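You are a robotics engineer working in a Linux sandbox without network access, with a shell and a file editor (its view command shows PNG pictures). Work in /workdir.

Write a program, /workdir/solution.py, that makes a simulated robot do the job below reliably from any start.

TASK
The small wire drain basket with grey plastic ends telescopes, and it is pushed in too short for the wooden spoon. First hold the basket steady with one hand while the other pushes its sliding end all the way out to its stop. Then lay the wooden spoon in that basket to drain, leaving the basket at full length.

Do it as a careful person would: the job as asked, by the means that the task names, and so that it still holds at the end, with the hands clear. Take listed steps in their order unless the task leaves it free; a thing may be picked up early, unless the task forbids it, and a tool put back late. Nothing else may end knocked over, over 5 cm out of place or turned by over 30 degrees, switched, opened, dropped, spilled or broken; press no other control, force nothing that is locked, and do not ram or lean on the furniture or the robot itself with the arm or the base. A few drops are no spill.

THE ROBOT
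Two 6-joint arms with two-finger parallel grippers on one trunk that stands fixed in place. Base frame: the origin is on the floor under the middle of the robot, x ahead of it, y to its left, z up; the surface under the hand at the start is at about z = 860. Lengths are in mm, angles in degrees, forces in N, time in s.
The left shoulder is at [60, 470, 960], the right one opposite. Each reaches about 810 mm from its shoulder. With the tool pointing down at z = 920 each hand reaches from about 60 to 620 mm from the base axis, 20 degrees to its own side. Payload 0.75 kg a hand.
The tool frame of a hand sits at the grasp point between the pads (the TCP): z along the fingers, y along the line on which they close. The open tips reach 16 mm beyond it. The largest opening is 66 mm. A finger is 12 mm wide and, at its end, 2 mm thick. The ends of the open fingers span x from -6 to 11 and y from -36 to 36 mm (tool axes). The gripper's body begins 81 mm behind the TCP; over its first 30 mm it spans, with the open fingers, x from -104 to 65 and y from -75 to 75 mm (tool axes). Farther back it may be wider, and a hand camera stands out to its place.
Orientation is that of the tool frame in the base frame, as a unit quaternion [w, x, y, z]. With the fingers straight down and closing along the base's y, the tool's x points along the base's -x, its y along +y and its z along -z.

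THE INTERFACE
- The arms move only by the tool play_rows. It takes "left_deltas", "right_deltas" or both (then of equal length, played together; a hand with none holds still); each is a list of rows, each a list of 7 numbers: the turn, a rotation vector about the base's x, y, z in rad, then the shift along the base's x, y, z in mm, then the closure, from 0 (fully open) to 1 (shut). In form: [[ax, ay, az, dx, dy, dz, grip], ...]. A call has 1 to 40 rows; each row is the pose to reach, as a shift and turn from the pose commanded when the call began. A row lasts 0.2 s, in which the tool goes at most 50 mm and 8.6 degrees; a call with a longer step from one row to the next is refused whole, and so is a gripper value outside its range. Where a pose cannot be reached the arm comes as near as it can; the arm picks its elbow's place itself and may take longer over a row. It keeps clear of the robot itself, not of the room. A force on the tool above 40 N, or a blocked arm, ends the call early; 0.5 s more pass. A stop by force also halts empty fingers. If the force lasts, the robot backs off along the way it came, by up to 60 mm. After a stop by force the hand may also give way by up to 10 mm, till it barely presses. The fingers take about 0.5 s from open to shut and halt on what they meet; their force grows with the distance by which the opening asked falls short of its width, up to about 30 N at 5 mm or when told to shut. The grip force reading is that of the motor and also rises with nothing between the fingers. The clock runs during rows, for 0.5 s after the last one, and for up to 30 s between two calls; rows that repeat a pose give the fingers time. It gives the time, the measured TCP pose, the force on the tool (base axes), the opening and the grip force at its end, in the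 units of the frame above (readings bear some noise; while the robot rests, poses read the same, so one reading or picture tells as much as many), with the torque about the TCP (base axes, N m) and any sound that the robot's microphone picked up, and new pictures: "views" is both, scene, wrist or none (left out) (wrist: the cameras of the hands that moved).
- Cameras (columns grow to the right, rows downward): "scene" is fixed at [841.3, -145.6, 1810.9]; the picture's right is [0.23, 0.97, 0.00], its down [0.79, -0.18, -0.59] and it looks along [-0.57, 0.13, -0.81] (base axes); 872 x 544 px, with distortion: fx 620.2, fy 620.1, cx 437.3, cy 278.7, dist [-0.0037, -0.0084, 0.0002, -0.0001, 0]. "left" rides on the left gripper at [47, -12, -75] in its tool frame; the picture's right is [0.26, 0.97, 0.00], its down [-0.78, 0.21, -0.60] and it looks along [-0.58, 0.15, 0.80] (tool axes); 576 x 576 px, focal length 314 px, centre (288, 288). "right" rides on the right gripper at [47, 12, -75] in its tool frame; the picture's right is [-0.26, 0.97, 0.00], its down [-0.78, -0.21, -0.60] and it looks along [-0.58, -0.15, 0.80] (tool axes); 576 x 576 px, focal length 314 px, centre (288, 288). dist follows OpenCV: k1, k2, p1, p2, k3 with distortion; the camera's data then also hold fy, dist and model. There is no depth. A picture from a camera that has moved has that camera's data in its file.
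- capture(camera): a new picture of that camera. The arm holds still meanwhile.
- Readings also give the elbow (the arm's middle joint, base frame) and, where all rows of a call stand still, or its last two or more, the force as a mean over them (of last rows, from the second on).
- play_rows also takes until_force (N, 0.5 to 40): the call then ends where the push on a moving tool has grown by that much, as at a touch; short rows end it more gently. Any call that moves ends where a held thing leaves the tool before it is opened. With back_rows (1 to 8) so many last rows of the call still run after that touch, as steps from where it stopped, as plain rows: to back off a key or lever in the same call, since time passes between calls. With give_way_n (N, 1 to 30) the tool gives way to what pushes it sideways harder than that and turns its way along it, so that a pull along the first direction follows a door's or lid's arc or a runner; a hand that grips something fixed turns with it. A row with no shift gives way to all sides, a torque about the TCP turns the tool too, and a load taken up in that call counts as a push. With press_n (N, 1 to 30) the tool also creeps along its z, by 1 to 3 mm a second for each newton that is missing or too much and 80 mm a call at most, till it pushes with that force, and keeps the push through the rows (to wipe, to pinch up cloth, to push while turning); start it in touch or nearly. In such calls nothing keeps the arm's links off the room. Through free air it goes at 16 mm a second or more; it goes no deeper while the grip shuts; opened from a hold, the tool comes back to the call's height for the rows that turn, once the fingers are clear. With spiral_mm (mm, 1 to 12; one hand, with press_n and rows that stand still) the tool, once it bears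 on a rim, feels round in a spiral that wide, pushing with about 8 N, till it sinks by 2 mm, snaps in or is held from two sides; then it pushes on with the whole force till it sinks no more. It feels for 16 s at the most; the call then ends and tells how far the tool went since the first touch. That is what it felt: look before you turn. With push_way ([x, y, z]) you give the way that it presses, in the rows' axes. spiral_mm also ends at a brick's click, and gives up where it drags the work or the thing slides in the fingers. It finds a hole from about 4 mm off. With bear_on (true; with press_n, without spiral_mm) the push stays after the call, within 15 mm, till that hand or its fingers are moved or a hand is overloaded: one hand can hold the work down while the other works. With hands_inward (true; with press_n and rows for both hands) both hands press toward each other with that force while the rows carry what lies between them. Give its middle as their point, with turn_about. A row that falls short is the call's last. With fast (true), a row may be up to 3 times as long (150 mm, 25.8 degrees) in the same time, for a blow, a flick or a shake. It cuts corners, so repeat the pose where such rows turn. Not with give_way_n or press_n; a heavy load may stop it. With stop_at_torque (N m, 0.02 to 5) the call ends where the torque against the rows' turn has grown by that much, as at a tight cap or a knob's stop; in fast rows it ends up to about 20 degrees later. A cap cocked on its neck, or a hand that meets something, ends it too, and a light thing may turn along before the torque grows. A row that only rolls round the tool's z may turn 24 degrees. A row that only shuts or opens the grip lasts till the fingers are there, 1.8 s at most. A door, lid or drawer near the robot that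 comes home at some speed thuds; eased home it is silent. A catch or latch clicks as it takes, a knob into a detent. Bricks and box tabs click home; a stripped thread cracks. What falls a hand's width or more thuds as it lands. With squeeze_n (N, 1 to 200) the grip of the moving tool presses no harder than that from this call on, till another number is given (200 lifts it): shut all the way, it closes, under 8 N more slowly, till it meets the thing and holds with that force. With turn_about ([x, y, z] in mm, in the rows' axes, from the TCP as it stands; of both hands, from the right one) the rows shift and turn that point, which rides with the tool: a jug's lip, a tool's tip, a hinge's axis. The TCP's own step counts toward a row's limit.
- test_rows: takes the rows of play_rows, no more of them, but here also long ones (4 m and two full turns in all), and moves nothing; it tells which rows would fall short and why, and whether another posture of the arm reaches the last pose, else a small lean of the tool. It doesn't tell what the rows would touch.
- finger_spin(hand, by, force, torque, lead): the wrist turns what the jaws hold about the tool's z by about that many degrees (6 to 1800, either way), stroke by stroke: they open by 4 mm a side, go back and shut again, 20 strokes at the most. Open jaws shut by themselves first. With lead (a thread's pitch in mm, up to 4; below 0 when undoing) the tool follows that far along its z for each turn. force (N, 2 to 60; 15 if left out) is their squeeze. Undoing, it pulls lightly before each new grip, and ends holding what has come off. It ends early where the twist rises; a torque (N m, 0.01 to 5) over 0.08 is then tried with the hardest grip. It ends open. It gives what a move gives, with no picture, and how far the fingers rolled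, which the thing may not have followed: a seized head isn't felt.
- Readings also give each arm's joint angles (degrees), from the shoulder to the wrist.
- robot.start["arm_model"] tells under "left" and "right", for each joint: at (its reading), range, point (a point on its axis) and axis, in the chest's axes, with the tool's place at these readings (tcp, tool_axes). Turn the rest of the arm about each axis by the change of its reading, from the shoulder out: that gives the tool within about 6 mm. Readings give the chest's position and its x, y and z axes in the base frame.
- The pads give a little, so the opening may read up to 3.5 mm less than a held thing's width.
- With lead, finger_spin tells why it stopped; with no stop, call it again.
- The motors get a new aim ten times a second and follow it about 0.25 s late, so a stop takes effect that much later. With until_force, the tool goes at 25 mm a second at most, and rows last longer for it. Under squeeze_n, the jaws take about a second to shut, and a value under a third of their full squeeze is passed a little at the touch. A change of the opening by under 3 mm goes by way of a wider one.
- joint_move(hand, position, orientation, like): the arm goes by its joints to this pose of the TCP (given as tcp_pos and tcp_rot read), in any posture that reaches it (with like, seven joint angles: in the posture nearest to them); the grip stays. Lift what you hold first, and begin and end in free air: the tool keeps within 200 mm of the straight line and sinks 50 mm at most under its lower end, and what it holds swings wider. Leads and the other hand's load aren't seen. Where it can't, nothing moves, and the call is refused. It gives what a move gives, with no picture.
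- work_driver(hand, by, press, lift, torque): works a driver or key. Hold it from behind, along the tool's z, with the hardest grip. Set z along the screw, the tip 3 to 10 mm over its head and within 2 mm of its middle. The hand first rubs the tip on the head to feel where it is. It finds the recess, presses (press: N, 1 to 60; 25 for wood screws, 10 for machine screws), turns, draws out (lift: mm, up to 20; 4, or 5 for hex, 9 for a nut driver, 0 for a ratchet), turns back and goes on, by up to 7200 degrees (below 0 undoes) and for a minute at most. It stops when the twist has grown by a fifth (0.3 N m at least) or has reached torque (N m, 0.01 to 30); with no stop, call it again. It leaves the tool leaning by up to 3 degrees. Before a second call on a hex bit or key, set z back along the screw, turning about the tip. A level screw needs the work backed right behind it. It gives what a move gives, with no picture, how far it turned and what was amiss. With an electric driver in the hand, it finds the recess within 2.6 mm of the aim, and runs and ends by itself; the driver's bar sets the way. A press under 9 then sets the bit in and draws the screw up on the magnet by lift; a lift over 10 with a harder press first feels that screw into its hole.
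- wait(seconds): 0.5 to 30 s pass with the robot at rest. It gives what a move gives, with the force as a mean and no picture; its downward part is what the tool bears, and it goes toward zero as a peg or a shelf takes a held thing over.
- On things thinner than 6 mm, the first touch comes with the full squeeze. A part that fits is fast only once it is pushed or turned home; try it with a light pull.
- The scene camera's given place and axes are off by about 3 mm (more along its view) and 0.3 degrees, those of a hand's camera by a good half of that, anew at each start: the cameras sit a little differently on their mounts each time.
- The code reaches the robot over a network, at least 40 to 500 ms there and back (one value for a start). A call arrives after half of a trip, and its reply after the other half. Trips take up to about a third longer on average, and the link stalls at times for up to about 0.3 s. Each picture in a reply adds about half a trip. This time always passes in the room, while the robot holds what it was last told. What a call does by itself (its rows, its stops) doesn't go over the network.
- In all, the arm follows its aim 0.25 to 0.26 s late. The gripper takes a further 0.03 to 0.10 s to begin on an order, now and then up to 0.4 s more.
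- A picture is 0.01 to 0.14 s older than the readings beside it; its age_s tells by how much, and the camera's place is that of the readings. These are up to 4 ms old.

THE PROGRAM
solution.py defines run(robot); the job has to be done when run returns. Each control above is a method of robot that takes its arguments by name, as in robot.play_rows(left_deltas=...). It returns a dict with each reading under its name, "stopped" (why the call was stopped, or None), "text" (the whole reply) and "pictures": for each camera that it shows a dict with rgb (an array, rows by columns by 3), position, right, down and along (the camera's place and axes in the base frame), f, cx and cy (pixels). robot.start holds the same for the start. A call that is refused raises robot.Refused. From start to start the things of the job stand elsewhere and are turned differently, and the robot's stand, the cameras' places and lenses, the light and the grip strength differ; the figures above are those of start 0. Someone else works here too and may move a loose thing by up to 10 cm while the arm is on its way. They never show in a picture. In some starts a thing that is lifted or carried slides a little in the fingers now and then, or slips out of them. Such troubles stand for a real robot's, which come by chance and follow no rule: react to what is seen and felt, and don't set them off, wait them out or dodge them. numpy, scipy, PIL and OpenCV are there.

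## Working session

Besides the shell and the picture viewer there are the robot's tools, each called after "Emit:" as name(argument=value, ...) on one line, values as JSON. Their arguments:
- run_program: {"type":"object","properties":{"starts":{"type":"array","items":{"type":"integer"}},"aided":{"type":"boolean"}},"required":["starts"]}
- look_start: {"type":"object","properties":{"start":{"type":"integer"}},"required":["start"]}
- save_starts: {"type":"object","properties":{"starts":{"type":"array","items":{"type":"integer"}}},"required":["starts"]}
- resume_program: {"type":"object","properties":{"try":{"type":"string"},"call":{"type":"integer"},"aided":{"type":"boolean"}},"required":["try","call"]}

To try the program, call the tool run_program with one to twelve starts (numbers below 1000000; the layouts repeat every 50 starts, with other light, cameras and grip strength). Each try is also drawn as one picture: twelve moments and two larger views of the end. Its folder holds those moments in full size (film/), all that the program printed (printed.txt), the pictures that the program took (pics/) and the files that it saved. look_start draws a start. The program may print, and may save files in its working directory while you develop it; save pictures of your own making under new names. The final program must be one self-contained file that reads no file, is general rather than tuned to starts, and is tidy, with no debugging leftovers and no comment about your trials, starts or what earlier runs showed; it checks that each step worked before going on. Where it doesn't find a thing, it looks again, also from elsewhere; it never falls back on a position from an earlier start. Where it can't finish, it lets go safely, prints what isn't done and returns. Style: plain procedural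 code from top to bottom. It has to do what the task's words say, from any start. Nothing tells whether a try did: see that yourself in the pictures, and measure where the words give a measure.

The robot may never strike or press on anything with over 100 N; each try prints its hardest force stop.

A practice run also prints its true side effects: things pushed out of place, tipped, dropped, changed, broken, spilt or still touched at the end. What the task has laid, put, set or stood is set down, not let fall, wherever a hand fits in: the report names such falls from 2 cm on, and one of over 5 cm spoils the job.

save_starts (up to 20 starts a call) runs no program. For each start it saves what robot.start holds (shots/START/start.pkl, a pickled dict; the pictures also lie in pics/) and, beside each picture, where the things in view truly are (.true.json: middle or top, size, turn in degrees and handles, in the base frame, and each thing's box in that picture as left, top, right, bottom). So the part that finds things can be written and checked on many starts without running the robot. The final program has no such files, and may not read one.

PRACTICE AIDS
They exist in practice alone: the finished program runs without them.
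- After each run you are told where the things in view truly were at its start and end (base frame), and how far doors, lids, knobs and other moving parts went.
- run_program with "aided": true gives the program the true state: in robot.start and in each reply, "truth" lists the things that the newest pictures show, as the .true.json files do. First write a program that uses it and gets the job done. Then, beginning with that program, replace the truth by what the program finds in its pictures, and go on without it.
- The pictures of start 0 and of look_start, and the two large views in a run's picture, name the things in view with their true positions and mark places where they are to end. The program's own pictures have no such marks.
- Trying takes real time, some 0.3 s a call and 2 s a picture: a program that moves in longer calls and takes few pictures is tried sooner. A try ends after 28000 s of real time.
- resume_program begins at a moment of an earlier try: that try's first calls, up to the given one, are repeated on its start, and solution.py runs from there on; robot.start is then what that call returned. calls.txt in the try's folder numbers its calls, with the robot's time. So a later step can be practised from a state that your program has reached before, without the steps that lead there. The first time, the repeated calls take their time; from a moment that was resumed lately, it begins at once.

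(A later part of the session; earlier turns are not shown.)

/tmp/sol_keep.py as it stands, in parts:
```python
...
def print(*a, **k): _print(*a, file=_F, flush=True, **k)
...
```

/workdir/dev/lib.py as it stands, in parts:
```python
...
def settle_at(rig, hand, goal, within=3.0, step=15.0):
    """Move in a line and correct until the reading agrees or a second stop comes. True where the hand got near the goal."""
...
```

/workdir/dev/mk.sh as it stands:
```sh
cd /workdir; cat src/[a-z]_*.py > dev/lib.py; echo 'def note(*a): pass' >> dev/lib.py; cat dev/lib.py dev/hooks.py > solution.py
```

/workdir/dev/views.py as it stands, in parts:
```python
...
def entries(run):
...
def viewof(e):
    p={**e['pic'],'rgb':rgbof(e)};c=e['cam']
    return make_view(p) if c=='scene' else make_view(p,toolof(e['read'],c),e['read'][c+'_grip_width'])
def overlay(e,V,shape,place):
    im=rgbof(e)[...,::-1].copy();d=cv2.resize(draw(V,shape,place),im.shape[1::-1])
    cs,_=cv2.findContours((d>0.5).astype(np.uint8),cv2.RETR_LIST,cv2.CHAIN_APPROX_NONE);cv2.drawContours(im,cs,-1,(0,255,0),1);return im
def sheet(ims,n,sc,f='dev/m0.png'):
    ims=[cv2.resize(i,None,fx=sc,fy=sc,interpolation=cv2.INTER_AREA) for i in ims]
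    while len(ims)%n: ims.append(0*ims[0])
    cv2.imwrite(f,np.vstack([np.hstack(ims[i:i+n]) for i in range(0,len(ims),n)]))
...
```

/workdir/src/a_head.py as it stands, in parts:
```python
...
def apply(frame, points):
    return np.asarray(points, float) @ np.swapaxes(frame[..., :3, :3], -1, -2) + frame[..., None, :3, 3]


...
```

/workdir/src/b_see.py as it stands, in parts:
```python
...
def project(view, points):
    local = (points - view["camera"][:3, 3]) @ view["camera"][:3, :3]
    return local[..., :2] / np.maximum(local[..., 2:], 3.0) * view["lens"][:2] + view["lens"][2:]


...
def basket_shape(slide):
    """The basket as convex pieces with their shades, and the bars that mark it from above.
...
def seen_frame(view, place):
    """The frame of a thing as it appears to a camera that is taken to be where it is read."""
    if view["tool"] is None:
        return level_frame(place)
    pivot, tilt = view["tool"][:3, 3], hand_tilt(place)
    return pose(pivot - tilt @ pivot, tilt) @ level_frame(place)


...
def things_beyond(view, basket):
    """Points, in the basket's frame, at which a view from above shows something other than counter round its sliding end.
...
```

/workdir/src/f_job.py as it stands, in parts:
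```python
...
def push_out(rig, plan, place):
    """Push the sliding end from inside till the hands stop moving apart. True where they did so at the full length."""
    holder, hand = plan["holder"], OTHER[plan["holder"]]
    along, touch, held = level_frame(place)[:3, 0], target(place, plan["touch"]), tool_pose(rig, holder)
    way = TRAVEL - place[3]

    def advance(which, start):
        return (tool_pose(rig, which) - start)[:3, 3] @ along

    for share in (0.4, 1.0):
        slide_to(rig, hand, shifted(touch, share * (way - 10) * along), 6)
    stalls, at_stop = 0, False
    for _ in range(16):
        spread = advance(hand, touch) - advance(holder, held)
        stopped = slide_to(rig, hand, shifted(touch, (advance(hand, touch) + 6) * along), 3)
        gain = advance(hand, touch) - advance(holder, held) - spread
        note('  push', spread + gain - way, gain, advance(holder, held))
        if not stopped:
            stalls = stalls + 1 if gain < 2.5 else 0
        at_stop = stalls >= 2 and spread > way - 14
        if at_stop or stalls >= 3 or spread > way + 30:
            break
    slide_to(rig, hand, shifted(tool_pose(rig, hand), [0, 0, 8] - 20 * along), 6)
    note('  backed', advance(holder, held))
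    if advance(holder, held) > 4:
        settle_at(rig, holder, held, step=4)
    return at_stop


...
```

```bash
cd /workdir; cat > dev/sum.sh <<'E'
# usage: sum.sh [-a] runs...   (-a: with locate/touch/push lines)
pat='^(locate|  touch|  push|      TEXT stops so far: [0-9]*, the hardest at [0-9]* N$)'
if [ "$1" = "-a" ]; then pat='^(      TEXT stops so far: [0-9]*, the hardest at [0-9]* N$)'; shift; fi
for d in "$@"; do echo "== $d"; grep -v '^  \[' $d/debug.txt | grep -Ev "$pat" | sed 's/\.0 / /g; s/\.0\]/]/g; s/_shape//; s/ 0 0 0\]/]/' | cut -c1-140; done
E
sh dev/sum.sh -a runs/014_start19 | grep -v touch; sh dev/sum.sh runs/014_start27 runs/014_start32 runs/014_start2
```

```text
== runs/014_start19
find_basket [415.7 98.4 -32 0.6] 0.81  | B411,96,-32,-0 S285,-213,869,-44,0
find_spoon [288.1 -209.3 -44 0] 0.95 
locate right basket [415 100.4 -32.9 0.6 -4.4 1 1.8] 0.94 
locate right basket [409.8 90.5 -33.2 0.6 -8.4 3.3 0.6] 0.93 
room -50.40 
room then 1.72 
extend right 11.30 26 [-24 12 21] 
locate right basket [411.7 86.4 -33.1 0.6 -6.8 1.5 1.2] 0.88 
locate right basket [403 87.3 -24.2 0.6 -182.8 6.6 -18] 0.27  | B334,82,-24,0 S285,-213,869,-44,0
  again [336.1 75.2 -25.6 0.6 -4.6 1 1.6] 0.89 
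find_basket [339.4 86 -24.2 0.7] 0.84 
find_spoon [288 -209.1 -44.1 0] 0.95 
locate right basket [339.3 88.5 -25 0.7 -8.3 1 2.4] 0.95 
locate right basket [338.8 86.7 -25.1 0.7 -8.2 1.3 2.3] 0.95 
room 13.60 
room then 13.60 
extend left 2.98 26 [0 0 0] 
locate left basket [326.6 69.4 -27.3 0.7 -3.1 -0.6 -2.3] 0.91 
  again [326.5 69.3 -27.3 0.7 -3.4 -0.6 -2.3] 0.91 
locate left basket [326.7 69.2 -27.5 0.7 -2.7 -0.6 -2.1] 0.87 
locate left basket [326.7 69.6 -27.5 0.7 -2.8 -0.6 -2.1] 0.86 
held 30.80 
locate right basket [337 80.7 -25.3 0.7 -3.3 1.7 2.3] 0.88 
locate right basket [336.9 81.2 -25.5 0.7 -2.9 1.6 2] 0.83 
  push -5.73 5.96 1.71  | B335,81,-24,104 S285,-213,869,-44,0
  push 0.07 5.79 1.76  | B335,81,-25,110 S285,-213,869,-44,0
  push 0.15 0.08 2.03  | B336,81,-24,110 S285,-213,869,-44,0
  push 0.47 0.32 2.57 
  backed 2.02  | B335,80,-25,110 S285,-213,869,-44,0
find_basket [339 83.6 -25.2 109.9] 0.85  | B334,80,-25,110 S285,-213,869,-44,0
find_spoon [288.2 -209.3 -44.1 0] 0.95 
move right 5.28 False [-20 0 16] [0 0 -1] [288.2 -120 860] 
locate right spoon [281.6 -211.3 -46 0 0.4 0.9 0.7] 0.97 
locate right spoon [282.6 -211.5 -46.3 0 0.6 0.8 1.2] 0.96 
locate right spoon [283 -212.2 -46.4 0 0.5 0.8 1.2] 0.96 
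gripped 16.00  | B334,80,-25,110 S282,-216,869,-44,0
lifted 16.00  | B334,80,-25,110 S280,-218,953,-44,1
released True  | B334,80,-25,110 S287,-123,869,-42,0
find_basket [339 83.6 -25.2 110] 0.85 
find_spoon [291.4 -120.4 -40.9 0] 0.94 
move left 2.12 True [-26.5 0 17.5] [0.4 0 -0.9] [97.5 0 11] 
locate left spoon [284.7 -131.1 -44.7 0 -1.2 -0.2 -0.6] 0.96 
locate left spoon [284.2 -128.8 -44.6 0 -0.6 -0.6 -0.5] 0.99 
locate left spoon [283.5 -127.9 -44.7 0 -1.1 -0.5 -0.6] 0.98 
gripped 16.00  | B334,80,-25,110 S287,-124,870,-41,0
lifted 16.00  | B334,80,-25,110 S285,-124,949,-42,1
locate left basket [329.4 76.3 -27.4 110 -2.1 0.2 -3.4] 0.77  | B334,80,-25,110 S429,47,984,-22,1
locate left basket [328.1 72.4 -26.7 110 -5.6 0 -6.1] 0.66  | B334,80,-25,110 S419,35,926,-24,3
released True  | B334,76,-25,110 S421,29,877,-24,1
find_basket [338.5 79.5 -24.8 110] 0.82 
find_spoon [420.6 25.9 -22.9 0] 0.91 
Done.
== runs/014_start27
find_basket [451.9 132.7 7.9 -0.1] 0.61  | B453,118,8,-0 S297,-238,869,-83,0
find_spoon [299.2 -228.4 -83.6 0] 0.92 
room -51.30 
room then 9.94 
extend right 5.06 26 [-12 -12 21] 
held 31.70  | B455,119,9,0 S297,-238,869,-83,0
  backed 4.03  | B445,105,28,110 S297,-238,869,-83,0
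find_basket [438.8 113.4 26.4 109.3] 0.63  | B440,105,27,110 S297,-238,869,-83,0
find_spoon [299.2 -228.4 -83.6 0] 0.92 
move right 5.48 False [-20 0 16] [0 0 -1] [324.2 -90 860] 
gripped 15.90  | B440,105,27,110 S300,-238,870,-84,0
lifted 15.90  | B440,105,27,110 S296,-239,952,-83,2
released True  | B440,105,27,110 S318,-94,869,-73,0
find_basket [438.8 113.2 26.5 109.4] 0.62 
find_spoon [320.5 -85.7 -72.8 0] 0.78 
move left 2.53 True [-24.8 -3.3 21] [0.3 0.2 -0.9] [85.5 0 11] 
gripped 16.50  | B440,105,27,110 S319,-94,869,-72,1
lifted 16.40  | B440,105,27,110 S318,-95,954,-70,5
  again [442.1 101.9 25.9 109.4 -1.2 3.1 -2.7] 0.65 
released True  | B440,105,27,110 S517,142,877,18,4
find_basket [438.9 112.8 26.5 109.3] 0.60 
find_spoon [512.9 145.7 16.6 0] 0.82 
Done.
== runs/014_start32
find_basket [395.4 190.7 31.3 0] 0.82  | B396,188,31,-0 S300,-107,869,-87,0
find_spoon [301.5 -100.8 -87.2 0] 0.85 
room -43.30 
room then 17.15 
extend right 4.01 0 [0 0 -14] 
held 29.60  | B396,187,31,-0 S300,-107,869,-87,0
  backed 4.80  | B394,193,20,110 S300,-107,869,-87,0
find_basket [379.4 200.1 19 110] 0.75  | B381,197,19,110 S300,-107,869,-87,0
find_spoon [301.4 -100.7 -87.2 0] 0.86 
move left 1.27 True [-24.9 0 17.4] [0.3 0 -1] [97.5 0 11] 
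gripped 16.00  | B381,197,19,110 S298,-109,870,-87,1
lifted 16.00  | B381,197,19,110 S299,-106,951,-87,1
released True  | B382,194,19,110 S481,214,876,25,1
find_basket [381 197.4 19.2 110.2] 0.73  | B382,194,19,110 S479,215,876,25,2
find_spoon [476.2 240.4 25.4 0] 0.61 
Done.
== runs/014_start2
find_basket [422.2 62.7 1.9 -0.1] 0.71  | B421,67,2,-0 S295,-188,869,-90,0
find_spoon [299.9 -193.6 -90.3 0] 0.92 
  again [427.6 95.5 -4.6 -0.1 -12.6 2.8 -0.3] 0.79 
  again [418.7 90 -4.3 -0.1 0 4.7 -2.3] 0.90 
room -38.40 
room then 18.94 
extend right 5.19 26 [-12 12 21] 
held 30.80 
  backed 7.18 
find_basket [410.6 72.2 21.7 110.5] 0.78  | B410,76,22,110 S295,-188,869,-90,0
find_spoon [299.8 -193.5 -90.1 0] 0.84 
move left 5.93 True [-29.2 -3.3 20.8] [0.6 0.2 -0.8] [97.5 12 11] 
gripped 16.60  | B410,76,22,110 S296,-187,870,-82,2
lifted 16.50  | B410,76,22,110 S296,-184,949,-83,2
  again [408.8 68.9 21.1 110.5 -5.8 10.5 -1.5] 0.56 
released True  | B410,74,22,110 S492,119,876,20,2
find_basket [406.7 67.2 22.1 110.6] 0.72  | B406,71,22,110 S485,115,876,20,1
find_spoon [479.6 110.4 20 0] 0.84 
Done.
```

View /workdir/runs/014_start32/film.png

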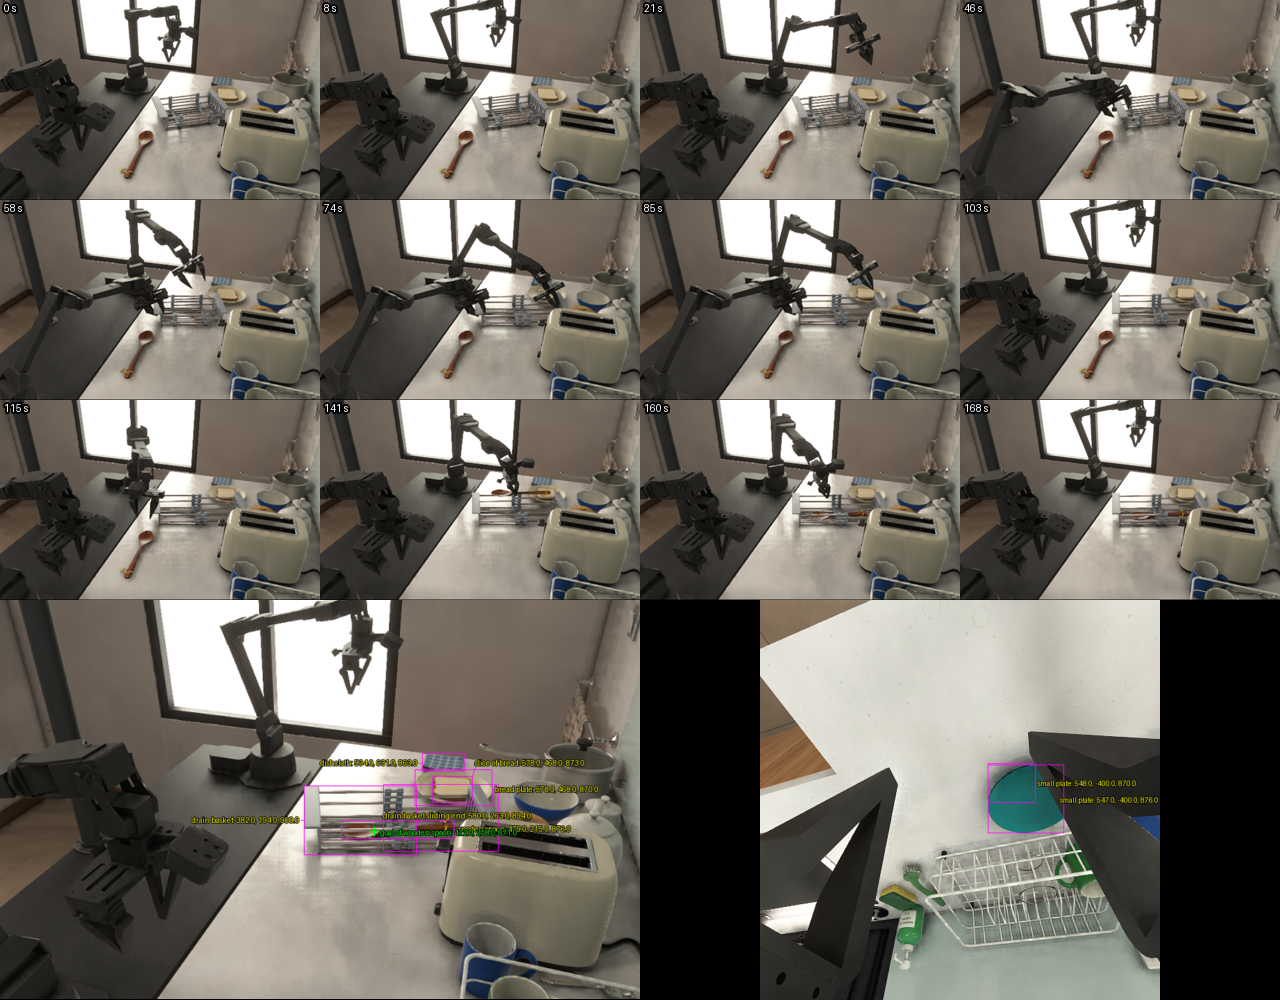

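```bash
cd /workdir; grep -A32 '^held' runs/014_start32/debug.txt | cut -c1-120
```

```text
held 29.60  | B396,187,31,-0 S300,-107,869,-87,0
  [27] t=52.5 r n=7 d=[-24  15  -1] pos=[322.6, 100.2, 924.5] F=[ -8 -18   0] w=29.6  
  [28] t=57.5 l n=22 d=[ 155 -227 -106] pos=[450.8, 244.8, 1031.9] F=[ 2 -1  8] w=65.9  
  [29] t=58.3 l n=1 d=[3 3 3] pos=[449.5, 247.6, 1028.3] F=[-12   7  -6] w=65.9  
locate left basket_shape [390.3 187.9 21.1 0.0 -1.9 -0.9 0.7] 0.80  | B389,194,19,-0 S300,-107,869,-87,0
  [31] t=60.3 l n=2 d=[ 24  -4 -47] pos=[476.0, 243.3, 987.3] F=[ 0 -1  5] w=65.9  
  [32] t=61.2 l n=1 d=[-2  0 -3] pos=[475.1, 244.0, 982.8] F=[ 0 -1  4] w=65.9  
locate left basket_shape [388.9 191.6 20.9 0.0 -4.2 -1.9 -0.3] 0.77 
  [34] t=63.7 l n=2 d=[0 0 0] pos=[475.3, 244.3, 982.0] F=[-1  2  3] w=0.0  
  [35] t=66.2 l n=10 d=[ 47  -5 -61] pos=[516.7, 240.6, 916.9] F=[-14   7   1] w=0.0  
  [36] t=69.0 l n=11 d=[57 23  0] pos=[571.3, 256.1, 914.7] F=[-21   5  -2] w=0.0  
  [37] t=71.8 l n=11 d=[59 28  3] pos=[629.4, 280.7, 914.8] F=[-24   3  -3] w=0.0  
  [38] t=73.0 l n=3 d=[5 4 2] pos=[634.1, 285.8, 915.1] F=[-25   4  -2] w=0.0  
  push -10.98 6.72 4.82  | B396,191,19,92 S300,-107,869,-87,0
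  [39] t=74.1 l n=3 d=[6 2 2] pos=[640.6, 288.5, 915.5] F=[-24   5  -4] w=0.0  
  push -3.83 7.15 4.70  | B396,192,20,99 S300,-107,869,-87,0
  [40] t=75.3 l n=3 d=[6 1 1] pos=[646.6, 291.0, 915.9] F=[-26   5  -3] w=0.0  
  push 2.63 6.46 4.74  | B396,192,20,106 S300,-107,869,-87,0
  [41] t=76.5 l n=3 d=[6 1 1] pos=[652.6, 290.9, 916.5] F=[-28   6  -4] w=0.0  
  push 7.22 4.59 5.72  | B397,191,19,110 S300,-107,869,-87,0
  [42] t=77.6 l n=3 d=[5 3 0] pos=[655.0, 289.1, 916.5] F=[-28   2  -2] w=0.0  
  push 7.29 0.08 7.24  | B399,190,19,110 S300,-107,869,-87,0
  [43] t=78.8 l n=3 d=[4 6 0] pos=[658.2, 288.2, 917.8] F=[-33   2  -3] w=0.0  
  push 7.44 0.14 9.77  | B402,189,19,110 S300,-107,869,-87,0
  [44] t=80.4 l n=5 d=[-20  -9  28] pos=[648.1, 295.9, 927.9] F=[ 24 -10  -2] w=0.0  
  backed 4.80  | B394,193,20,110 S300,-107,869,-87,0
  [45] t=81.5 r n=3 d=[-7  2 22] pos=[326.6, 100.2, 924.3] F=[15 26  0] w=29.2  
  [46] t=82.5 r n=2 d=[-5  1  0] pos=[325.0, 99.9, 924.7] F=[19 30  0] w=29.2  
  [47] t=83.5 r n=2 d=[ -3   2 -22] pos=[323.0, 100.8, 925.5] F=[ -4 -23   0] w=29.5  
  [48] t=85.4 l n=7 d=[-52   9  60] pos=[602.5, 309.4, 997.7] F=[20 -6  0] w=0.0  
  [49] t=86.8 l n=2 d=[0 0 0] pos=[601.2, 309.7, 996.6] F=[20 -5  2] w=65.9  
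  [50] t=91.8 l n=22 d=[-303  161  114] pos=[301.5, 467.9, 1131.0] F=[13 -2  8] w=65.9  
  [51] t=92.5 l n=1 d=[-1  3 -1] pos=[298.5, 471.6, 1130.1] F=[13  2  8] w=65.9  
```

```bash
cd /workdir; python3 - <<'E'
s=open('src/f_job.py').read()
s=s.replace('''    if advance(holder, held) > 4:
        settle_at(rig, holder, held, step=4)
''','')
open('src/f_job.py','w').write(s)
E
sh dev/mk.sh
cat > dev/brief.py <<'E'
import sys,re,glob
for d in sorted(glob.glob('runs/%s_start*'%sys.argv[1]),key=lambda d:int(d.split('start')[1])):
    L=open(d+'/debug.txt').read().split('\n');out=[];st=''
    for l in L:
        m=re.search(r'\| (B\S+) (S\S+)',l)
        if m: B,S=m.groups()
        w=l.split()
        if not w: continue
        if 'stopped in' in l and l.startswith('  ['): out.append('STOP'+w[0]+re.search(r'hand\): (.{0,45})',l+'hand): ').group(1).replace('the force on the tool passed its limit at','F').split('(')[0])
        elif w[0]=='find_basket': out.append(f"fb{float(w[4]):.0f}/{w[8]}")
        elif w[0]=='find_spoon': out.append('fs'+w[8])
        elif w[0]=='room': out.append('r'+str(round(float(w[2] if w[1]=='then' else w[1]))))
        elif w[0]=='extend': out.append(f"EXT {w[1][0]} c{float(w[2]):.1f} w{w[3][:2]} {' '.join(w[4:7]).replace('.0','')}")
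        elif w[0]=='held': out.append('h'+w[1][:2])
        elif w[0]=='backed': out.append(f'bk{float(w[1]):.0f}')
        elif w[0]=='move': out.append(f"MV {w[1][0]} c{float(w[2]):.1f} {'bed' if w[3]=='True' else 'spot'}")
        elif w[0] in('gripped','lifted'): out.append(w[0][0]+w[1][:2])
        elif w[0]=='released': out.append('rel'+w[1][0]+(' '+S if 'S' in dir() else ''))
        elif w[0]=='again': out.append('ag'+w[8])
        elif w[0]=='locate' and float(w[10])<0.65: out.append('lo'+w[10])
        elif w[0] in('Done.','Not'): out.append(l)
    print(d.split('start')[1]+':',' '.join(out))
E
python3 dev/brief.py 014
```

```text
2: fb-0/0.71 fs0.92 ag0.79 ag0.90 r-38 r19 EXT r c5.2 w26 [-12 12 21] h30 bk7 fb110/0.78 fs0.84 MV l c5.9 bed g16 l16 lo0.56 ag0.56 relT S492,119,876,20,2 fb111/0.72 fs0.84 Done.
19: fb1/0.81 fs0.95 r-50 r2 EXT r c11.3 w26 [-24 12 21] lo0.27 ag0.89 fb1/0.84 fs0.95 r14 r14 EXT l c3.0 w26 [0 0 0] ag0.91 h30 bk2 fb110/0.85 fs0.95 MV r c5.3 spot g16 l16 relT S287,-123,869,-42,0 fb110/0.85 fs0.94 MV l c2.1 bed g16 l16 relT S421,29,877,-24,1 fb110/0.82 fs0.91 Done.
27: fb-0/0.61 fs0.92 r-51 r10 EXT r c5.1 w26 [-12 -12 21] h31 bk4 fb109/0.63 fs0.92 MV r c5.5 spot g15 l15 relT S318,-94,869,-73,0 fb109/0.62 fs0.78 MV l c2.5 bed g16 l16 ag0.65 relT S517,142,877,18,4 fb109/0.60 fs0.82 Done.
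32: fb0/0.82 fs0.85 r-43 r17 EXT r c4.0 w0 [0 0 -14] h29 bk5 fb110/0.75 fs0.86 MV l c1.3 bed g16 l16 relT S481,214,876,25,1 fb110/0.73 fs0.61 Done.
```

Emit:
run_program(starts=[3,4,5,8,14,15,17,23,24,26], aided=true)

```text
start 3: the program ran to its end; ended at 219 s after 118 calls; force stops 0; side effects: none; picture: runs/015_start3/film.png
truly, at the start (base frame, mm): drain basket middle [439.0, 174.0, 900.0], turned -175.0 degrees; drain basket sliding end middle [340.0, 165.0, 894.0], slid to -0.0 (shut 0.0, open 110.0); wooden spoon middle [278.0, -109.0, 869.0], turned -120.0 degrees; drain basket top [397.0, 171.0, 871.0], turned -175.0 degrees; small plate middle [547.0, -400.0, 876.0], turned -160.0 degrees; small plate middle [548.0, -400.0, 870.0], turned 180.0 degrees
truly, at the end (base frame, mm): drain basket middle [447.0, 170.0, 900.0], turned -174.0 degrees; drain basket sliding end middle [239.0, 149.0, 893.0], slid to 110.0 (shut 0.0, open 110.0); wooden spoon middle [343.0, 174.0, 878.0], turned -177.0 degrees; drain basket top [405.0, 166.0, 870.0], turned -174.0 degrees; small plate middle [547.0, -400.0, 876.0], turned -160.0 degrees; small plate middle [548.0, -400.0, 870.0], turned 180.0 degrees; slice of bread middle [580.0, 466.0, 873.0]; bread plate middle [580.0, 465.0, 870.0], turned 180.0 degrees; dishcloth middle [534.0, 631.0, 863.0]
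truly, parts that move: drain basket sliding end slides from 0 (shut) to 110 (open) mm: -0 at the start, -0.8 to 110 on the way, 110 at the end; toaster browning dial turns from 0 (shut) to 250 (open) degrees: 100 at the start, 100 to 100 on the way, 100 at the end; toaster lever slides from 0 (shut) to 76 (open) mm: -0 at the start, -0 to -0 on the way, -0 at the end; tea drawer slides from 0 (shut) to 420 (open) mm: 0 at the start, 0 to 0 on the way, 0 at the end; toaster cancel button slides from 0 (shut) to 2 (open) mm: -0 at the start, -0 to -0 on the way, -0 at the end

start 4: the program ran to its end; ended at 176 s after 91 calls; force stops 0; side effects: none; picture: runs/015_start4/film.png
truly, at the start (base frame, mm): drain basket middle [465.0, 144.0, 900.0], turned -79.0 degrees; drain basket sliding end middle [484.0, 47.0, 894.0], slid to -0.0 (shut 0.0, open 110.0); wooden spoon middle [276.0, -114.0, 869.0], turned -90.0 degrees; drain basket top [473.0, 103.0, 871.0], turned -79.0 degrees; toaster browning dial middle [602.0, -60.0, 898.0], turned to 100.0 degrees (shut 0.0, open 250.0); toaster cancel button middle [605.0, 0.0, 898.0], slid to -0.0 (shut 0.0, open 2.0)
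truly, at the end (base frame, mm): drain basket middle [457.0, 142.0, 900.0], turned -79.0 degrees; drain basket sliding end middle [497.0, -63.0, 894.0], slid to 110.0 (shut 0.0, open 110.0); wooden spoon middle [457.0, 42.0, 876.0], turned -77.0 degrees; drain basket top [465.0, 100.0, 871.0], turned -79.0 degrees; small plate middle [547.0, -400.0, 876.0], turned -160.0 degrees; small plate middle [548.0, -400.0, 870.0], turned 180.0 degrees; bread plate middle [580.0, 465.0, 870.0], turned 180.0 degrees
truly, parts that move: drain basket sliding end slides from 0 (shut) to 110 (open) mm: -0 at the start, -0 to 110 on the way, 110 at the end; toaster browning dial turns from 0 (shut) to 250 (open) degrees: 100 at the start, 100 to 100.2 on the way, 100.2 at the end; toaster cancel button slides from 0 (shut) to 2 (open) mm: -0 at the start, -0 to -0 on the way, -0 at the end; toaster lever slides from 0 (shut) to 76 (open) mm: -0 at the start, -0 to -0 on the way, -0 at the end

start 5: the program ran to its end; ended at 281 s after 148 calls; force stops 0; side effects: none; picture: runs/015_start5/film.png
truly, at the start (base frame, mm): drain basket middle [506.0, 232.0, 900.0], turned -106.0 degrees; drain basket sliding end middle [479.0, 137.0, 894.0], slid to -0.0 (shut 0.0, open 110.0); wooden spoon middle [303.0, 7.0, 869.0], turned -105.0 degrees; drain basket top [495.0, 191.0, 871.0], turned -106.0 degrees; small plate middle [597.0, -350.0, 876.0], turned -160.0 degrees; small plate middle [598.0, -350.0, 870.0], turned 180.0 degrees; toaster cancel button middle [655.0, 50.0, 898.0], slid to -0.0 (shut 0.0, open 2.0)
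truly, at the end (base frame, mm): drain basket middle [494.0, 134.0, 900.0], turned -110.0 degrees; drain basket sliding end middle [421.0, -62.0, 894.0], slid to 110.0 (shut 0.0, open 110.0); wooden spoon middle [446.0, 57.0, 876.0], turned -108.0 degrees; drain basket top [480.0, 94.0, 871.0], turned -110.0 degrees; small plate middle [597.0, -350.0, 876.0], turned -160.0 degrees; small plate middle [598.0, -350.0, 870.0], turned 180.0 degrees; slice of bread middle [630.0, 516.0, 873.0]; bread plate middle [630.0, 515.0, 870.0], turned 180.0 degrees; dishcloth middle [584.0, 681.0, 863.0]
truly, parts that move: drain basket sliding end slides from 0 (shut) to 110 (open) mm: -0 at the start, -0 to 110 on the way, 110 at the end; toaster cancel button slides from 0 (shut) to 2 (open) mm: -0 at the start, -0 to -0 on the way, -0 at the end; tea drawer slides from 0 (shut) to 420 (open) mm: 0 at the start, 0 to 0 on the way, 0 at the end; toaster browning dial turns from 0 (shut) to 250 (open) degrees: 100 at the start, 100 to 100 on the way, 100 at the end; toaster lever slides from 0 (shut) to 76 (open) mm: -0 at the start, -0 to -0 on the way, -0 at the end; cup drawer slides from 0 (shut) to 420 (open) mm: 0 at the start, 0 to 0 on the way, 0 at the end

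start 8: the program ran to its end; ended at 235 s after 120 calls; force stops 1, the hardest at 40 N; side effects: none; picture: runs/015_start8/film.png
truly, at the start (base frame, mm): drain basket middle [491.0, 225.0, 900.0], turned 13.0 degrees; drain basket sliding end middle [587.0, 247.0, 894.0], slid to -0.0 (shut 0.0, open 110.0); wooden spoon middle [296.0, -61.0, 869.0], turned -99.0 degrees; drain basket top [532.0, 234.0, 871.0], turned 13.0 degrees; small plate middle [597.0, -350.0, 876.0], turned -160.0 degrees; small plate middle [598.0, -350.0, 870.0], turned 180.0 degrees
truly, at the end (base frame, mm): drain basket middle [426.0, 241.0, 900.0], turned 7.0 degrees; drain basket sliding end middle [634.0, 265.0, 894.0], slid to 110.0 (shut 0.0, open 110.0); wooden spoon middle [528.0, 247.0, 879.0], turned 7.0 degrees; drain basket top [468.0, 246.0, 871.0], turned 7.0 degrees; small plate middle [597.0, -350.0, 876.0], turned -160.0 degrees; small plate middle [598.0, -350.0, 870.0], turned 180.0 degrees; slice of bread middle [630.0, 516.0, 873.0]; bread plate middle [630.0, 515.0, 870.0], turned 180.0 degrees; dishcloth middle [584.0, 681.0, 863.0]
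truly, parts that move: drain basket sliding end slides from 0 (shut) to 110 (open) mm: -0 at the start, -0.1 to 110 on the way, 110 at the end; toaster lever slides from 0 (shut) to 76 (open) mm: -0 at the start, -0 to -0 on the way, -0 at the end; toaster browning dial turns from 0 (shut) to 250 (open) degrees: 100 at the start, 100 to 100 on the way, 100 at the end; toaster cancel button slides from 0 (shut) to 2 (open) mm: -0 at the start, -0 to -0 on the way, -0 at the end; tea drawer slides from 0 (shut) to 420 (open) mm: 0 at the start, 0 to 0 on the way, 0 at the end

start 14: the program ran to its end; ended at 286 s after 163 calls; force stops 0; side effects: none; picture: runs/015_start14/film.png
truly, at the start (base frame, mm): drain basket middle [453.0, 80.0, 900.0], turned -104.0 degrees; drain basket sliding end middle [430.0, -16.0, 894.0], slid to -0.0 (shut 0.0, open 110.0); wooden spoon middle [276.0, -164.0, 869.0], turned -90.0 degrees; drain basket top [443.0, 39.0, 871.0], turned -104.0 degrees; toaster browning dial middle [601.0, -110.0, 898.0], turned to 100.0 degrees (shut 0.0, open 250.0); toaster cancel button middle [605.0, -50.0, 898.0], slid to -0.0 (shut 0.0, open 2.0); toaster lever middle [711.0, -80.0, 986.0], slid to -0.0 (shut 0.0, open 76.0); small plate middle [547.0, -450.0, 876.0], turned -160.0 degrees; small plate middle [548.0, -450.0, 870.0], turned 180.0 degrees; mug middle [710.0, -225.0, 907.0], turned 0.0 degrees
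truly, at the end (base frame, mm): drain basket middle [447.0, 75.0, 900.0], turned -105.0 degrees; drain basket sliding end middle [394.0, -127.0, 894.0], slid to 110.0 (shut 0.0, open 110.0); wooden spoon middle [424.0, -1.0, 877.0], turned -93.0 degrees; drain basket top [436.0, 34.0, 871.0], turned -105.0 degrees; small plate middle [547.0, -450.0, 876.0], turned -160.0 degrees; small plate middle [548.0, -450.0, 870.0], turned 180.0 degrees; dishcloth middle [534.0, 580.0, 863.0]; slice of bread middle [580.0, 416.0, 873.0]; bread plate middle [580.0, 415.0, 870.0], turned 180.0 degrees
truly, parts that move: drain basket sliding end slides from 0 (shut) to 110 (open) mm: -0 at the start, -0.1 to 110 on the way, 110 at the end; toaster browning dial turns from 0 (shut) to 250 (open) degrees: 100 at the start, 100 to 100 on the way, 100 at the end; toaster cancel button slides from 0 (shut) to 2 (open) mm: -0 at the start, -0 to -0 on the way, -0 at the end; toaster lever slides from 0 (shut) to 76 (open) mm: -0 at the start, -0 to -0 on the way, -0 at the end; tea drawer slides from 0 (shut) to 420 (open) mm: 0 at the start, 0 to 0 on the way, 0 at the end

start 15: the program ran to its end; ended at 344 s after 164 calls; force stops 0; side effects: none; picture: runs/015_start15/film.png
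truly, at the start (base frame, mm): drain basket middle [511.0, 55.0, 900.0], turned 176.0 degrees; drain basket sliding end middle [412.0, 62.0, 894.0], slid to -0.0 (shut 0.0, open 110.0); wooden spoon middle [326.0, -164.0, 869.0], turned -90.0 degrees; drain basket top [469.0, 58.0, 871.0], turned 176.0 degrees; toaster browning dial middle [652.0, -110.0, 898.0], turned to 100.0 degrees (shut 0.0, open 250.0)
truly, at the end (base frame, mm): drain basket middle [525.0, 131.0, 900.0], turned -169.0 degrees; drain basket sliding end middle [320.0, 90.0, 894.0], slid to 110.0 (shut 0.0, open 110.0); wooden spoon middle [399.0, 93.0, 879.0], turned -158.0 degrees; drain basket top [484.0, 123.0, 871.0], turned -169.0 degrees; small plate middle [597.0, -450.0, 876.0], turned -160.0 degrees; small plate middle [598.0, -450.0, 870.0], turned 180.0 degrees; dishcloth middle [584.0, 581.0, 863.0]; slice of bread middle [630.0, 416.0, 873.0]; bread plate middle [630.0, 415.0, 870.0], turned 180.0 degrees
truly, parts that move: drain basket sliding end slides from 0 (shut) to 110 (open) mm: -0 at the start, -0.2 to 110 on the way, 110 at the end; toaster browning dial turns from 0 (shut) to 250 (open) degrees: 100 at the start, 100 to 100 on the way, 100 at the end; tea drawer slides from 0 (shut) to 420 (open) mm: 0 at the start, 0 to 0 on the way, 0 at the end; toaster cancel button slides from 0 (shut) to 2 (open) mm: -0 at the start, -0 to -0 on the way, -0 at the end; toaster lever slides from 0 (shut) to 76 (open) mm: -0 at the start, -0 to -0 on the way, -0 at the end; cup drawer slides from 0 (shut) to 420 (open) mm: 0 at the start, 0 to 0 on the way, 0 at the end

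start 17: the program ran to its end; ended at 236 s after 130 calls; force stops 0; side effects: none; picture: runs/015_start17/film.png
truly, at the start (base frame, mm): drain basket middle [389.0, 153.0, 900.0], turned -162.0 degrees; drain basket sliding end middle [295.0, 121.0, 894.0], slid to 0.0 (shut 0.0, open 110.0); wooden spoon middle [244.0, -125.0, 869.0], turned -78.0 degrees; drain basket top [349.0, 139.0, 871.0], turned -162.0 degrees; toaster browning dial middle [602.0, -10.0, 898.0], turned to 100.0 degrees (shut 0.0, open 250.0); toaster cancel button middle [605.0, 50.0, 898.0], slid to -0.0 (shut 0.0, open 2.0)
truly, at the end (base frame, mm): drain basket middle [390.0, 154.0, 900.0], turned -164.0 degrees; drain basket sliding end middle [190.0, 94.0, 892.0], slid to 110.0 (shut 0.0, open 110.0); wooden spoon middle [277.0, 107.0, 875.0], turned 11.0 degrees; drain basket top [350.0, 142.0, 870.0], turned -164.0 degrees; small plate middle [547.0, -350.0, 876.0], turned -160.0 degrees; small plate middle [548.0, -350.0, 870.0], turned 180.0 degrees; bread plate middle [580.0, 515.0, 870.0], turned 180.0 degrees
truly, parts that move: drain basket sliding end slides from 0 (shut) to 110 (open) mm: 0 at the start, -0.3 to 110 on the way, 110 at the end; toaster browning dial turns from 0 (shut) to 250 (open) degrees: 100 at the start, 100 to 100 on the way, 100 at the end; toaster cancel button slides from 0 (shut) to 2 (open) mm: -0 at the start, -0 to -0 on the way, -0 at the end; tea drawer slides from 0 (shut) to 420 (open) mm: 0 at the start, 0 to 0 on the way, 0 at the end; cutlery drawer slides from 0 (shut) to 420 (open) mm: 0 at the start, 0 to 0 on the way, 0 at the end; toaster lever slides from 0 (shut) to 76 (open) mm: -0 at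 the start, -0 to -0 on the way, -0 at the end

start 23: the program ran to its end; ended at 287 s after 148 calls; force stops 0; side effects: none; picture: runs/015_start23/film.png
truly, at the start (base frame, mm): drain basket middle [442.0, 27.0, 900.0], turned -131.0 degrees; drain basket sliding end middle [378.0, -48.0, 894.0], slid to -0.0 (shut 0.0, open 110.0); wooden spoon middle [232.0, -66.0, 869.0], turned -87.0 degrees; drain basket top [415.0, -5.0, 871.0], turned -131.0 degrees; toaster browning dial middle [602.0, -60.0, 898.0], turned to 100.0 degrees (shut 0.0, open 250.0); toaster cancel button middle [605.0, 0.0, 898.0], slid to -0.0 (shut 0.0, open 2.0); small plate middle [547.0, -400.0, 876.0], turned -160.0 degrees; small plate middle [548.0, -400.0, 870.0], turned 180.0 degrees; toaster lever middle [711.0, -30.0, 986.0], slid to -0.0 (shut 0.0, open 76.0); mug middle [710.0, -175.0, 907.0], turned 0.0 degrees
truly, at the end (base frame, mm): drain basket middle [460.0, 78.0, 900.0], turned -130.0 degrees; drain basket sliding end middle [327.0, -84.0, 894.0], slid to 110.0 (shut 0.0, open 110.0); wooden spoon middle [392.0, -2.0, 877.0], turned -121.0 degrees; drain basket top [433.0, 45.0, 871.0], turned -130.0 degrees; small plate middle [547.0, -400.0, 876.0], turned -160.0 degrees; small plate middle [548.0, -400.0, 870.0], turned 180.0 degrees; slice of bread middle [580.0, 466.0, 873.0]; bread plate middle [580.0, 465.0, 870.0], turned 180.0 degrees; dishcloth middle [534.0, 631.0, 863.0]
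truly, parts that move: drain basket sliding end slides from 0 (shut) to 110 (open) mm: -0 at the start, -0.3 to 110 on the way, 110 at the end; toaster browning dial turns from 0 (shut) to 250 (open) degrees: 100 at the start, 100 to 100 on the way, 100 at the end; toaster cancel button slides from 0 (shut) to 2 (open) mm: -0 at the start, -0 to -0 on the way, -0 at the end; toaster lever slides from 0 (shut) to 76 (open) mm: -0 at the start, -0 to -0 on the way, -0 at the end; tea drawer slides from 0 (shut) to 420 (open) mm: 0 at the start, 0 to 0 on the way, 0 at the end

start 24: the program ran to its end; ended at 242 s after 121 calls; force stops 5, the hardest at 40 N; side effects: none; picture: runs/015_start24/film.png
truly, at the start (base frame, mm): drain basket middle [378.0, 223.0, 900.0], turned -28.0 degrees; drain basket sliding end middle [466.0, 177.0, 894.0], slid to -0.0 (shut 0.0, open 110.0); wooden spoon middle [274.0, -185.0, 869.0], turned -75.0 degrees; drain basket top [415.0, 203.0, 871.0], turned -28.0 degrees; toaster browning dial middle [602.0, -10.0, 898.0], turned to 100.0 degrees (shut 0.0, open 250.0); toaster cancel button middle [605.0, 50.0, 898.0], slid to -0.0 (shut 0.0, open 2.0); toaster lever middle [711.0, 20.0, 986.0], slid to -0.0 (shut 0.0, open 76.0)
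truly, at the end (base frame, mm): drain basket middle [347.0, 227.0, 900.0], turned -30.0 degrees; drain basket sliding end middle [528.0, 123.0, 894.0], slid to 109.7 (shut 0.0, open 110.0); wooden spoon middle [432.0, 169.0, 877.0], turned -29.0 degrees; drain basket top [383.0, 206.0, 871.0], turned -30.0 degrees; small plate middle [547.0, -350.0, 876.0], turned -160.0 degrees; small plate middle [548.0, -350.0, 870.0], turned 180.0 degrees; bread plate middle [580.0, 515.0, 870.0], turned 180.0 degrees
truly, parts that move: drain basket sliding end slides from 0 (shut) to 110 (open) mm: -0 at the start, -0 to 110 on the way, 109.7 at the end; toaster browning dial turns from 0 (shut) to 250 (open) degrees: 100 at the start, 100 to 100 on the way, 100 at the end; toaster cancel button slides from 0 (shut) to 2 (open) mm: -0 at the start, -0 to -0 on the way, -0 at the end; toaster lever slides from 0 (shut) to 76 (open) mm: -0 at the start, -0 to -0 on the way, -0 at the end; tea drawer slides from 0 (shut) to 420 (open) mm: 0 at the start, 0 to 0 on the way, 0 at the end

start 26: the program ran to its end; ended at 216 s after 129 calls; force stops 0; side effects: none; picture: runs/015_start26/film.png
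truly, at the start (base frame, mm): drain basket middle [476.0, 100.0, 900.0], turned 128.0 degrees; drain basket sliding end middle [415.0, 179.0, 894.0], slid to -0.0 (shut 0.0, open 110.0); wooden spoon middle [333.0, -238.0, 869.0], turned -102.0 degrees; drain basket top [450.0, 134.0, 871.0], turned 128.0 degrees; slice of bread middle [630.0, 416.0, 873.0]; bread plate middle [630.0, 415.0, 870.0], turned 180.0 degrees; small plate middle [597.0, -450.0, 876.0], turned -160.0 degrees; small plate middle [598.0, -450.0, 870.0], turned 180.0 degrees; dishcloth middle [584.0, 581.0, 863.0]
truly, at the end (base frame, mm): drain basket middle [464.0, 102.0, 900.0], turned 128.0 degrees; drain basket sliding end middle [336.0, 268.0, 894.0], slid to 110.0 (shut 0.0, open 110.0); wooden spoon middle [401.0, 178.0, 876.0], turned -52.0 degrees; drain basket top [438.0, 136.0, 871.0], turned 128.0 degrees; small plate middle [597.0, -450.0, 876.0], turned -160.0 degrees; small plate middle [598.0, -450.0, 870.0], turned 180.0 degrees; dishcloth middle [584.0, 581.0, 863.0]; slice of bread middle [630.0, 416.0, 873.0]; bread plate middle [630.0, 415.0, 870.0], turned 180.0 degrees
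truly, parts that move: drain basket sliding end slides from 0 (shut) to 110 (open) mm: -0 at the start, -0.1 to 110 on the way, 110 at the end; toaster cancel button slides from 0 (shut) to 2 (open) mm: -0 at the start, -0 to -0 on the way, -0 at the end; toaster browning dial turns from 0 (shut) to 250 (open) degrees: 100 at the start, 100 to 100 on the way, 100 at the end; toaster lever slides from 0 (shut) to 76 (open) mm: -0 at the start, -0 to -0 on the way, -0 at the end
```

```bash
cd /workdir; python3 dev/brief.py 015
```

```text
3: fb0/0.75 fs0.89 r60 r60 EXT l c4.7 w66 [0 0 0] h44 bk2 fb109/0.73 fs0.89 MV l c3.0 bed g17 l0. relF S290,-94,869,-136,0 fb109/0.73 fs0.88 MV l c3.4 bed g17 l16 ag0.87 relT S343,174,878,-177,4 fb110/0.60 fs0.59 Done.
4: fb-0/0.94 fs0.95 r5 r5 EXT l c1.2 w66 [0 0 0] h32 bk4 fb110/0.92 fs0.95 MV l c1.1 bed g16 l16 relT S457,42,876,-77,2 fb110/0.85 fs0.92 Done.
5: fb0/0.89 fs0.92 MV l c3.9 spot g16 l16 relT S302,211,869,-106,0 fb-0/0.89 fs0.85 r-91 r-16 EXT l c15.2 w66 [-12 0 -21] lo0.38 ag0.38 fb-0/0.92 fs0.85 r73 r73 EXT l c1.4 w66 [0 0 0] h33 bk7 fb110/0.88 fs0.85 MV l c1.6 bed g16 l16 relT S447,56,876,-108,2 fb110/0.81 fs0.96 Done.
8: fb0/0.90 fs0.92 r-27 r14 EXT r c7.4 w26 [-24 0 7] lo0.11 ag0.88 fb1/0.87 fs0.92 r18 r18 EXT r c3.5 w0 [0 0 0] h32 STOP[65]F 40  bk15 fb109/0.81 fs0.93 MV l c0.6 bed g15 l15 relT S528,247,879,7,9 fb110/0.75 fs0.87 Done.
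14: fb0/0.87 fs0.90 MV r c7.0 spot g16 l16 relT S284,47,869,-85,0 fb0/0.86 fs0.85 MV l c5.6 spot g16 l16 relT S288,174,869,-96,0 fb0/0.88 fs0.92 r57 r57 EXT l c0.8 w66 [0 0 0] h31 bk7 fb110/0.85 fs0.92 MV l c2.1 bed g16 l16 lo0.58 ag0.58 relT S424,-1,877,-93,2 fb110/0.81 fs0.92 Done.
15: fb-0/0.88 fs0.96 MV r c7.2 spot g16 l16 relT S374,-243,869,-91,0 fb-0/0.89 fs0.96 r78 r78 EXT l c6.1 w0 [0 0 0] lo0.44 ag0.87 fb0/0.90 fs0.96 ag0.72 ag0.76 r113 r113 EXT l c4.8 w66 [0 0 0] h44 bk5 fb110/0.83 fs0.96 MV r c10.0 bed relF S374,-243,869,-91,0 fb110/0.83 fs0.96 MV r c10.7 bed g17 l17 lo0.54 ag0.54 relT S399,93,879,-158,4 fb110/0.76 fs0.91 Done.
17: fb-0/0.89 fs0.98 MV r c5.4 spot g16 l16 relT S290,-214,869,-64,0 fb-1/0.89 fs0.99 r105 r105 EXT l c4.1 w66 [0 0 0] h45 bk4 fb110/0.84 fs0.99 MV r c3.5 bed g16 l16 relT S277,107,875,11,2 fb110/0.82 fs0.79 Done.
23: fb-0/0.89 fs0.98 MV r c12.1 spot g18 l16 relT S254,83,869,-120,0 fb-1/0.89 fs0.91 r48 r48 EXT l c1.2 w0 [0 0 0] lo0.28 ag0.82 fb-1/0.90 fs0.91 r42 r42 EXT l c1.9 w66 [0 0 0] h31 bk7 fb109/0.86 fs0.91 MV l c1.9 bed g16 l16 relT S392,-2,877,-121,17 fb108/0.81 fs0.87 Done.
24: fb0/0.82 fs0.97 ag0.83 r-34 r3 EXT r c8.7 w0 [-36 12 0] ag0.89 h37 STOP[47]F 40  STOP[48]F 40  STOP[49]F 40  STOP[50]F 40  STOP[51]F 40  bk10 fb109/0.80 fs0.96 MV r c3.0 spot lo0.35 ag0.86 relF S277,-93,869,-74,0 fb109/0.80 fs0.98 MV l c0.6 bed g16 l16 relT S432,169,877,-29,2 fb109/0.75 fs0.90 Done.
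26: fb-0/0.71 fs0.94 r116 r116 EXT r c1.4 w0 [0 0 0] h31 bk7 fb112/0.65 fs0.94 MV r c5.4 spot g16 l16 relT S345,-95,869,-82,0 fb113/0.65 fs0.92 MV l c1.9 bed g16 l16 relT S403,177,876,-52,1 fb113/0.61 fs0.59 Done.
```

```bash
cd /workdir; cat > dev/t_obs2.py <<'E'
import sys; sys.path.insert(0,'dev')
from views import *
ims=[]
for a in sys.argv[1:]:
    run,k=a.split(':');E=[e for e in entries('runs/'+run) if e['kind']=='basket'][int(k):int(k)+2]
    for e in E:
        V=viewof(e);pl=e['place'];im=overlay(e,V,basket_shape(pl[3]),pl);F=seen_frame(V,pl)
        for p in project(V,apply(F,things_beyond(V,pl)))*2+.5: cv2.circle(im,tuple(p.astype(int)),1,(0,0,255),-1)
        P=project(V,apply(F,[[171,-94,0],[306,-94,0],[306,94,0],[171,94,0]]))*2+0.5;cv2.polylines(im,[P.astype(np.int32)],False,(255,0,0),1)
        ims.append(im);print(run,round(e['match'],2),pl.round(1))
sheet(ims,4,0.55)
E
python3 dev/t_obs2.py 015_start5:0 015_start24:0 015_start4:0 015_start14:0; sh dev/sum.sh runs/015_start14 | head -16;  sh dev/sum.sh -a runs/015_start15 | grep -A9 'move right 10.0'
```

```text
015_start5 0.95 [ 494.4  228.7 -105.    -0.    -7.7   -0.3   -0.1]
015_start5 0.95 [ 497.   227.4 -104.8   -0.    -6.6    0.     0.7]
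015_start24 0.83 [398.8 237.4 -28.7   0.2 -21.   -3.3   6.3]
015_start24 0.93 [373.7 214.2 -27.8   0.2  -5.4   2.9   0.5]
015_start4 0.94 [458.2 142.5 -78.3  -0.2  -3.1   0.4  -2.1]
015_start4 0.94 [458.2 142.6 -78.3  -0.2  -3.1   0.3  -2.1]
015_start14 0.94 [ 462.1   74.4 -107.7    0.    -0.4    5.4    0.1]
015_start14 0.94 [ 462.6   74.  -107.7    0.    -0.6    5.5    0.3]
== runs/015_start14
find_basket [456.2 77.9 -103.8 0.1] 0.87  | B453,80,-104,-0 S276,-164,869,-90,0
find_spoon [282.5 -162.7 -90.5 0] 0.90 
move right 6.97 False [-15.1 0 17.4] [-0.3 0 -1] [282.5 60 860] 
gripped 16.30 
lifted 16.30  | B453,80,-104,-0 S276,-166,953,-91,1
released True  | B453,80,-104,-0 S284,47,869,-85,0
find_basket [456.2 78 -103.8 0] 0.86 
find_spoon [291.9 49 -85.7 0] 0.85 
move left 5.61 False [-21.7 0 16.6] [0.1 0 -1] [291.9 180 860] 
gripped 16.20  | B453,80,-104,-0 S286,47,869,-86,0
lifted 16.20  | B453,80,-104,-0 S284,47,954,-86,1
released True 
find_basket [456.2 77.9 -103.8 0] 0.88 
find_spoon [296.9 174.2 -96.3 0] 0.92 
room 57.17 
move right 10.00 True [-29.2 3.3 20.8] [0.6 -0.2 -0.8] [121.5 0 11] 
      TEXT right hand out of reach, approached as far as the arm can: row 23 (row 23: joint 5 at its end (1 is at the shoulder); short by 12
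      TEXT right hand out of reach, approached as far as the arm can: row 1 (row 1: joint 5 at its end (1 is at the shoulder); short by 8 mm
      TEXT right hand out of reach, approached as far as the arm can: row 1 (row 1: joint 5 at its end (1 is at the shoulder); short by 7 mm
      TEXT right hand out of reach, approached as far as the arm can: row 1 (row 1: joint 5 at its end (1 is at the shoulder); short by 8 mm
      TEXT right hand out of reach, approached as far as the arm can: row 1 (row 1: joint 5 at its end (1 is at the shoulder); short by 8 mm
released False 
find_basket [522.3 127.7 -168.9 109.6] 0.83 
find_spoon [375.8 -241.9 -91.3 0] 0.96 
move right 10.68 True [19.2 -3.3 20.8] [-0.6 0.2 -0.8] [121.5 12 11] 
```

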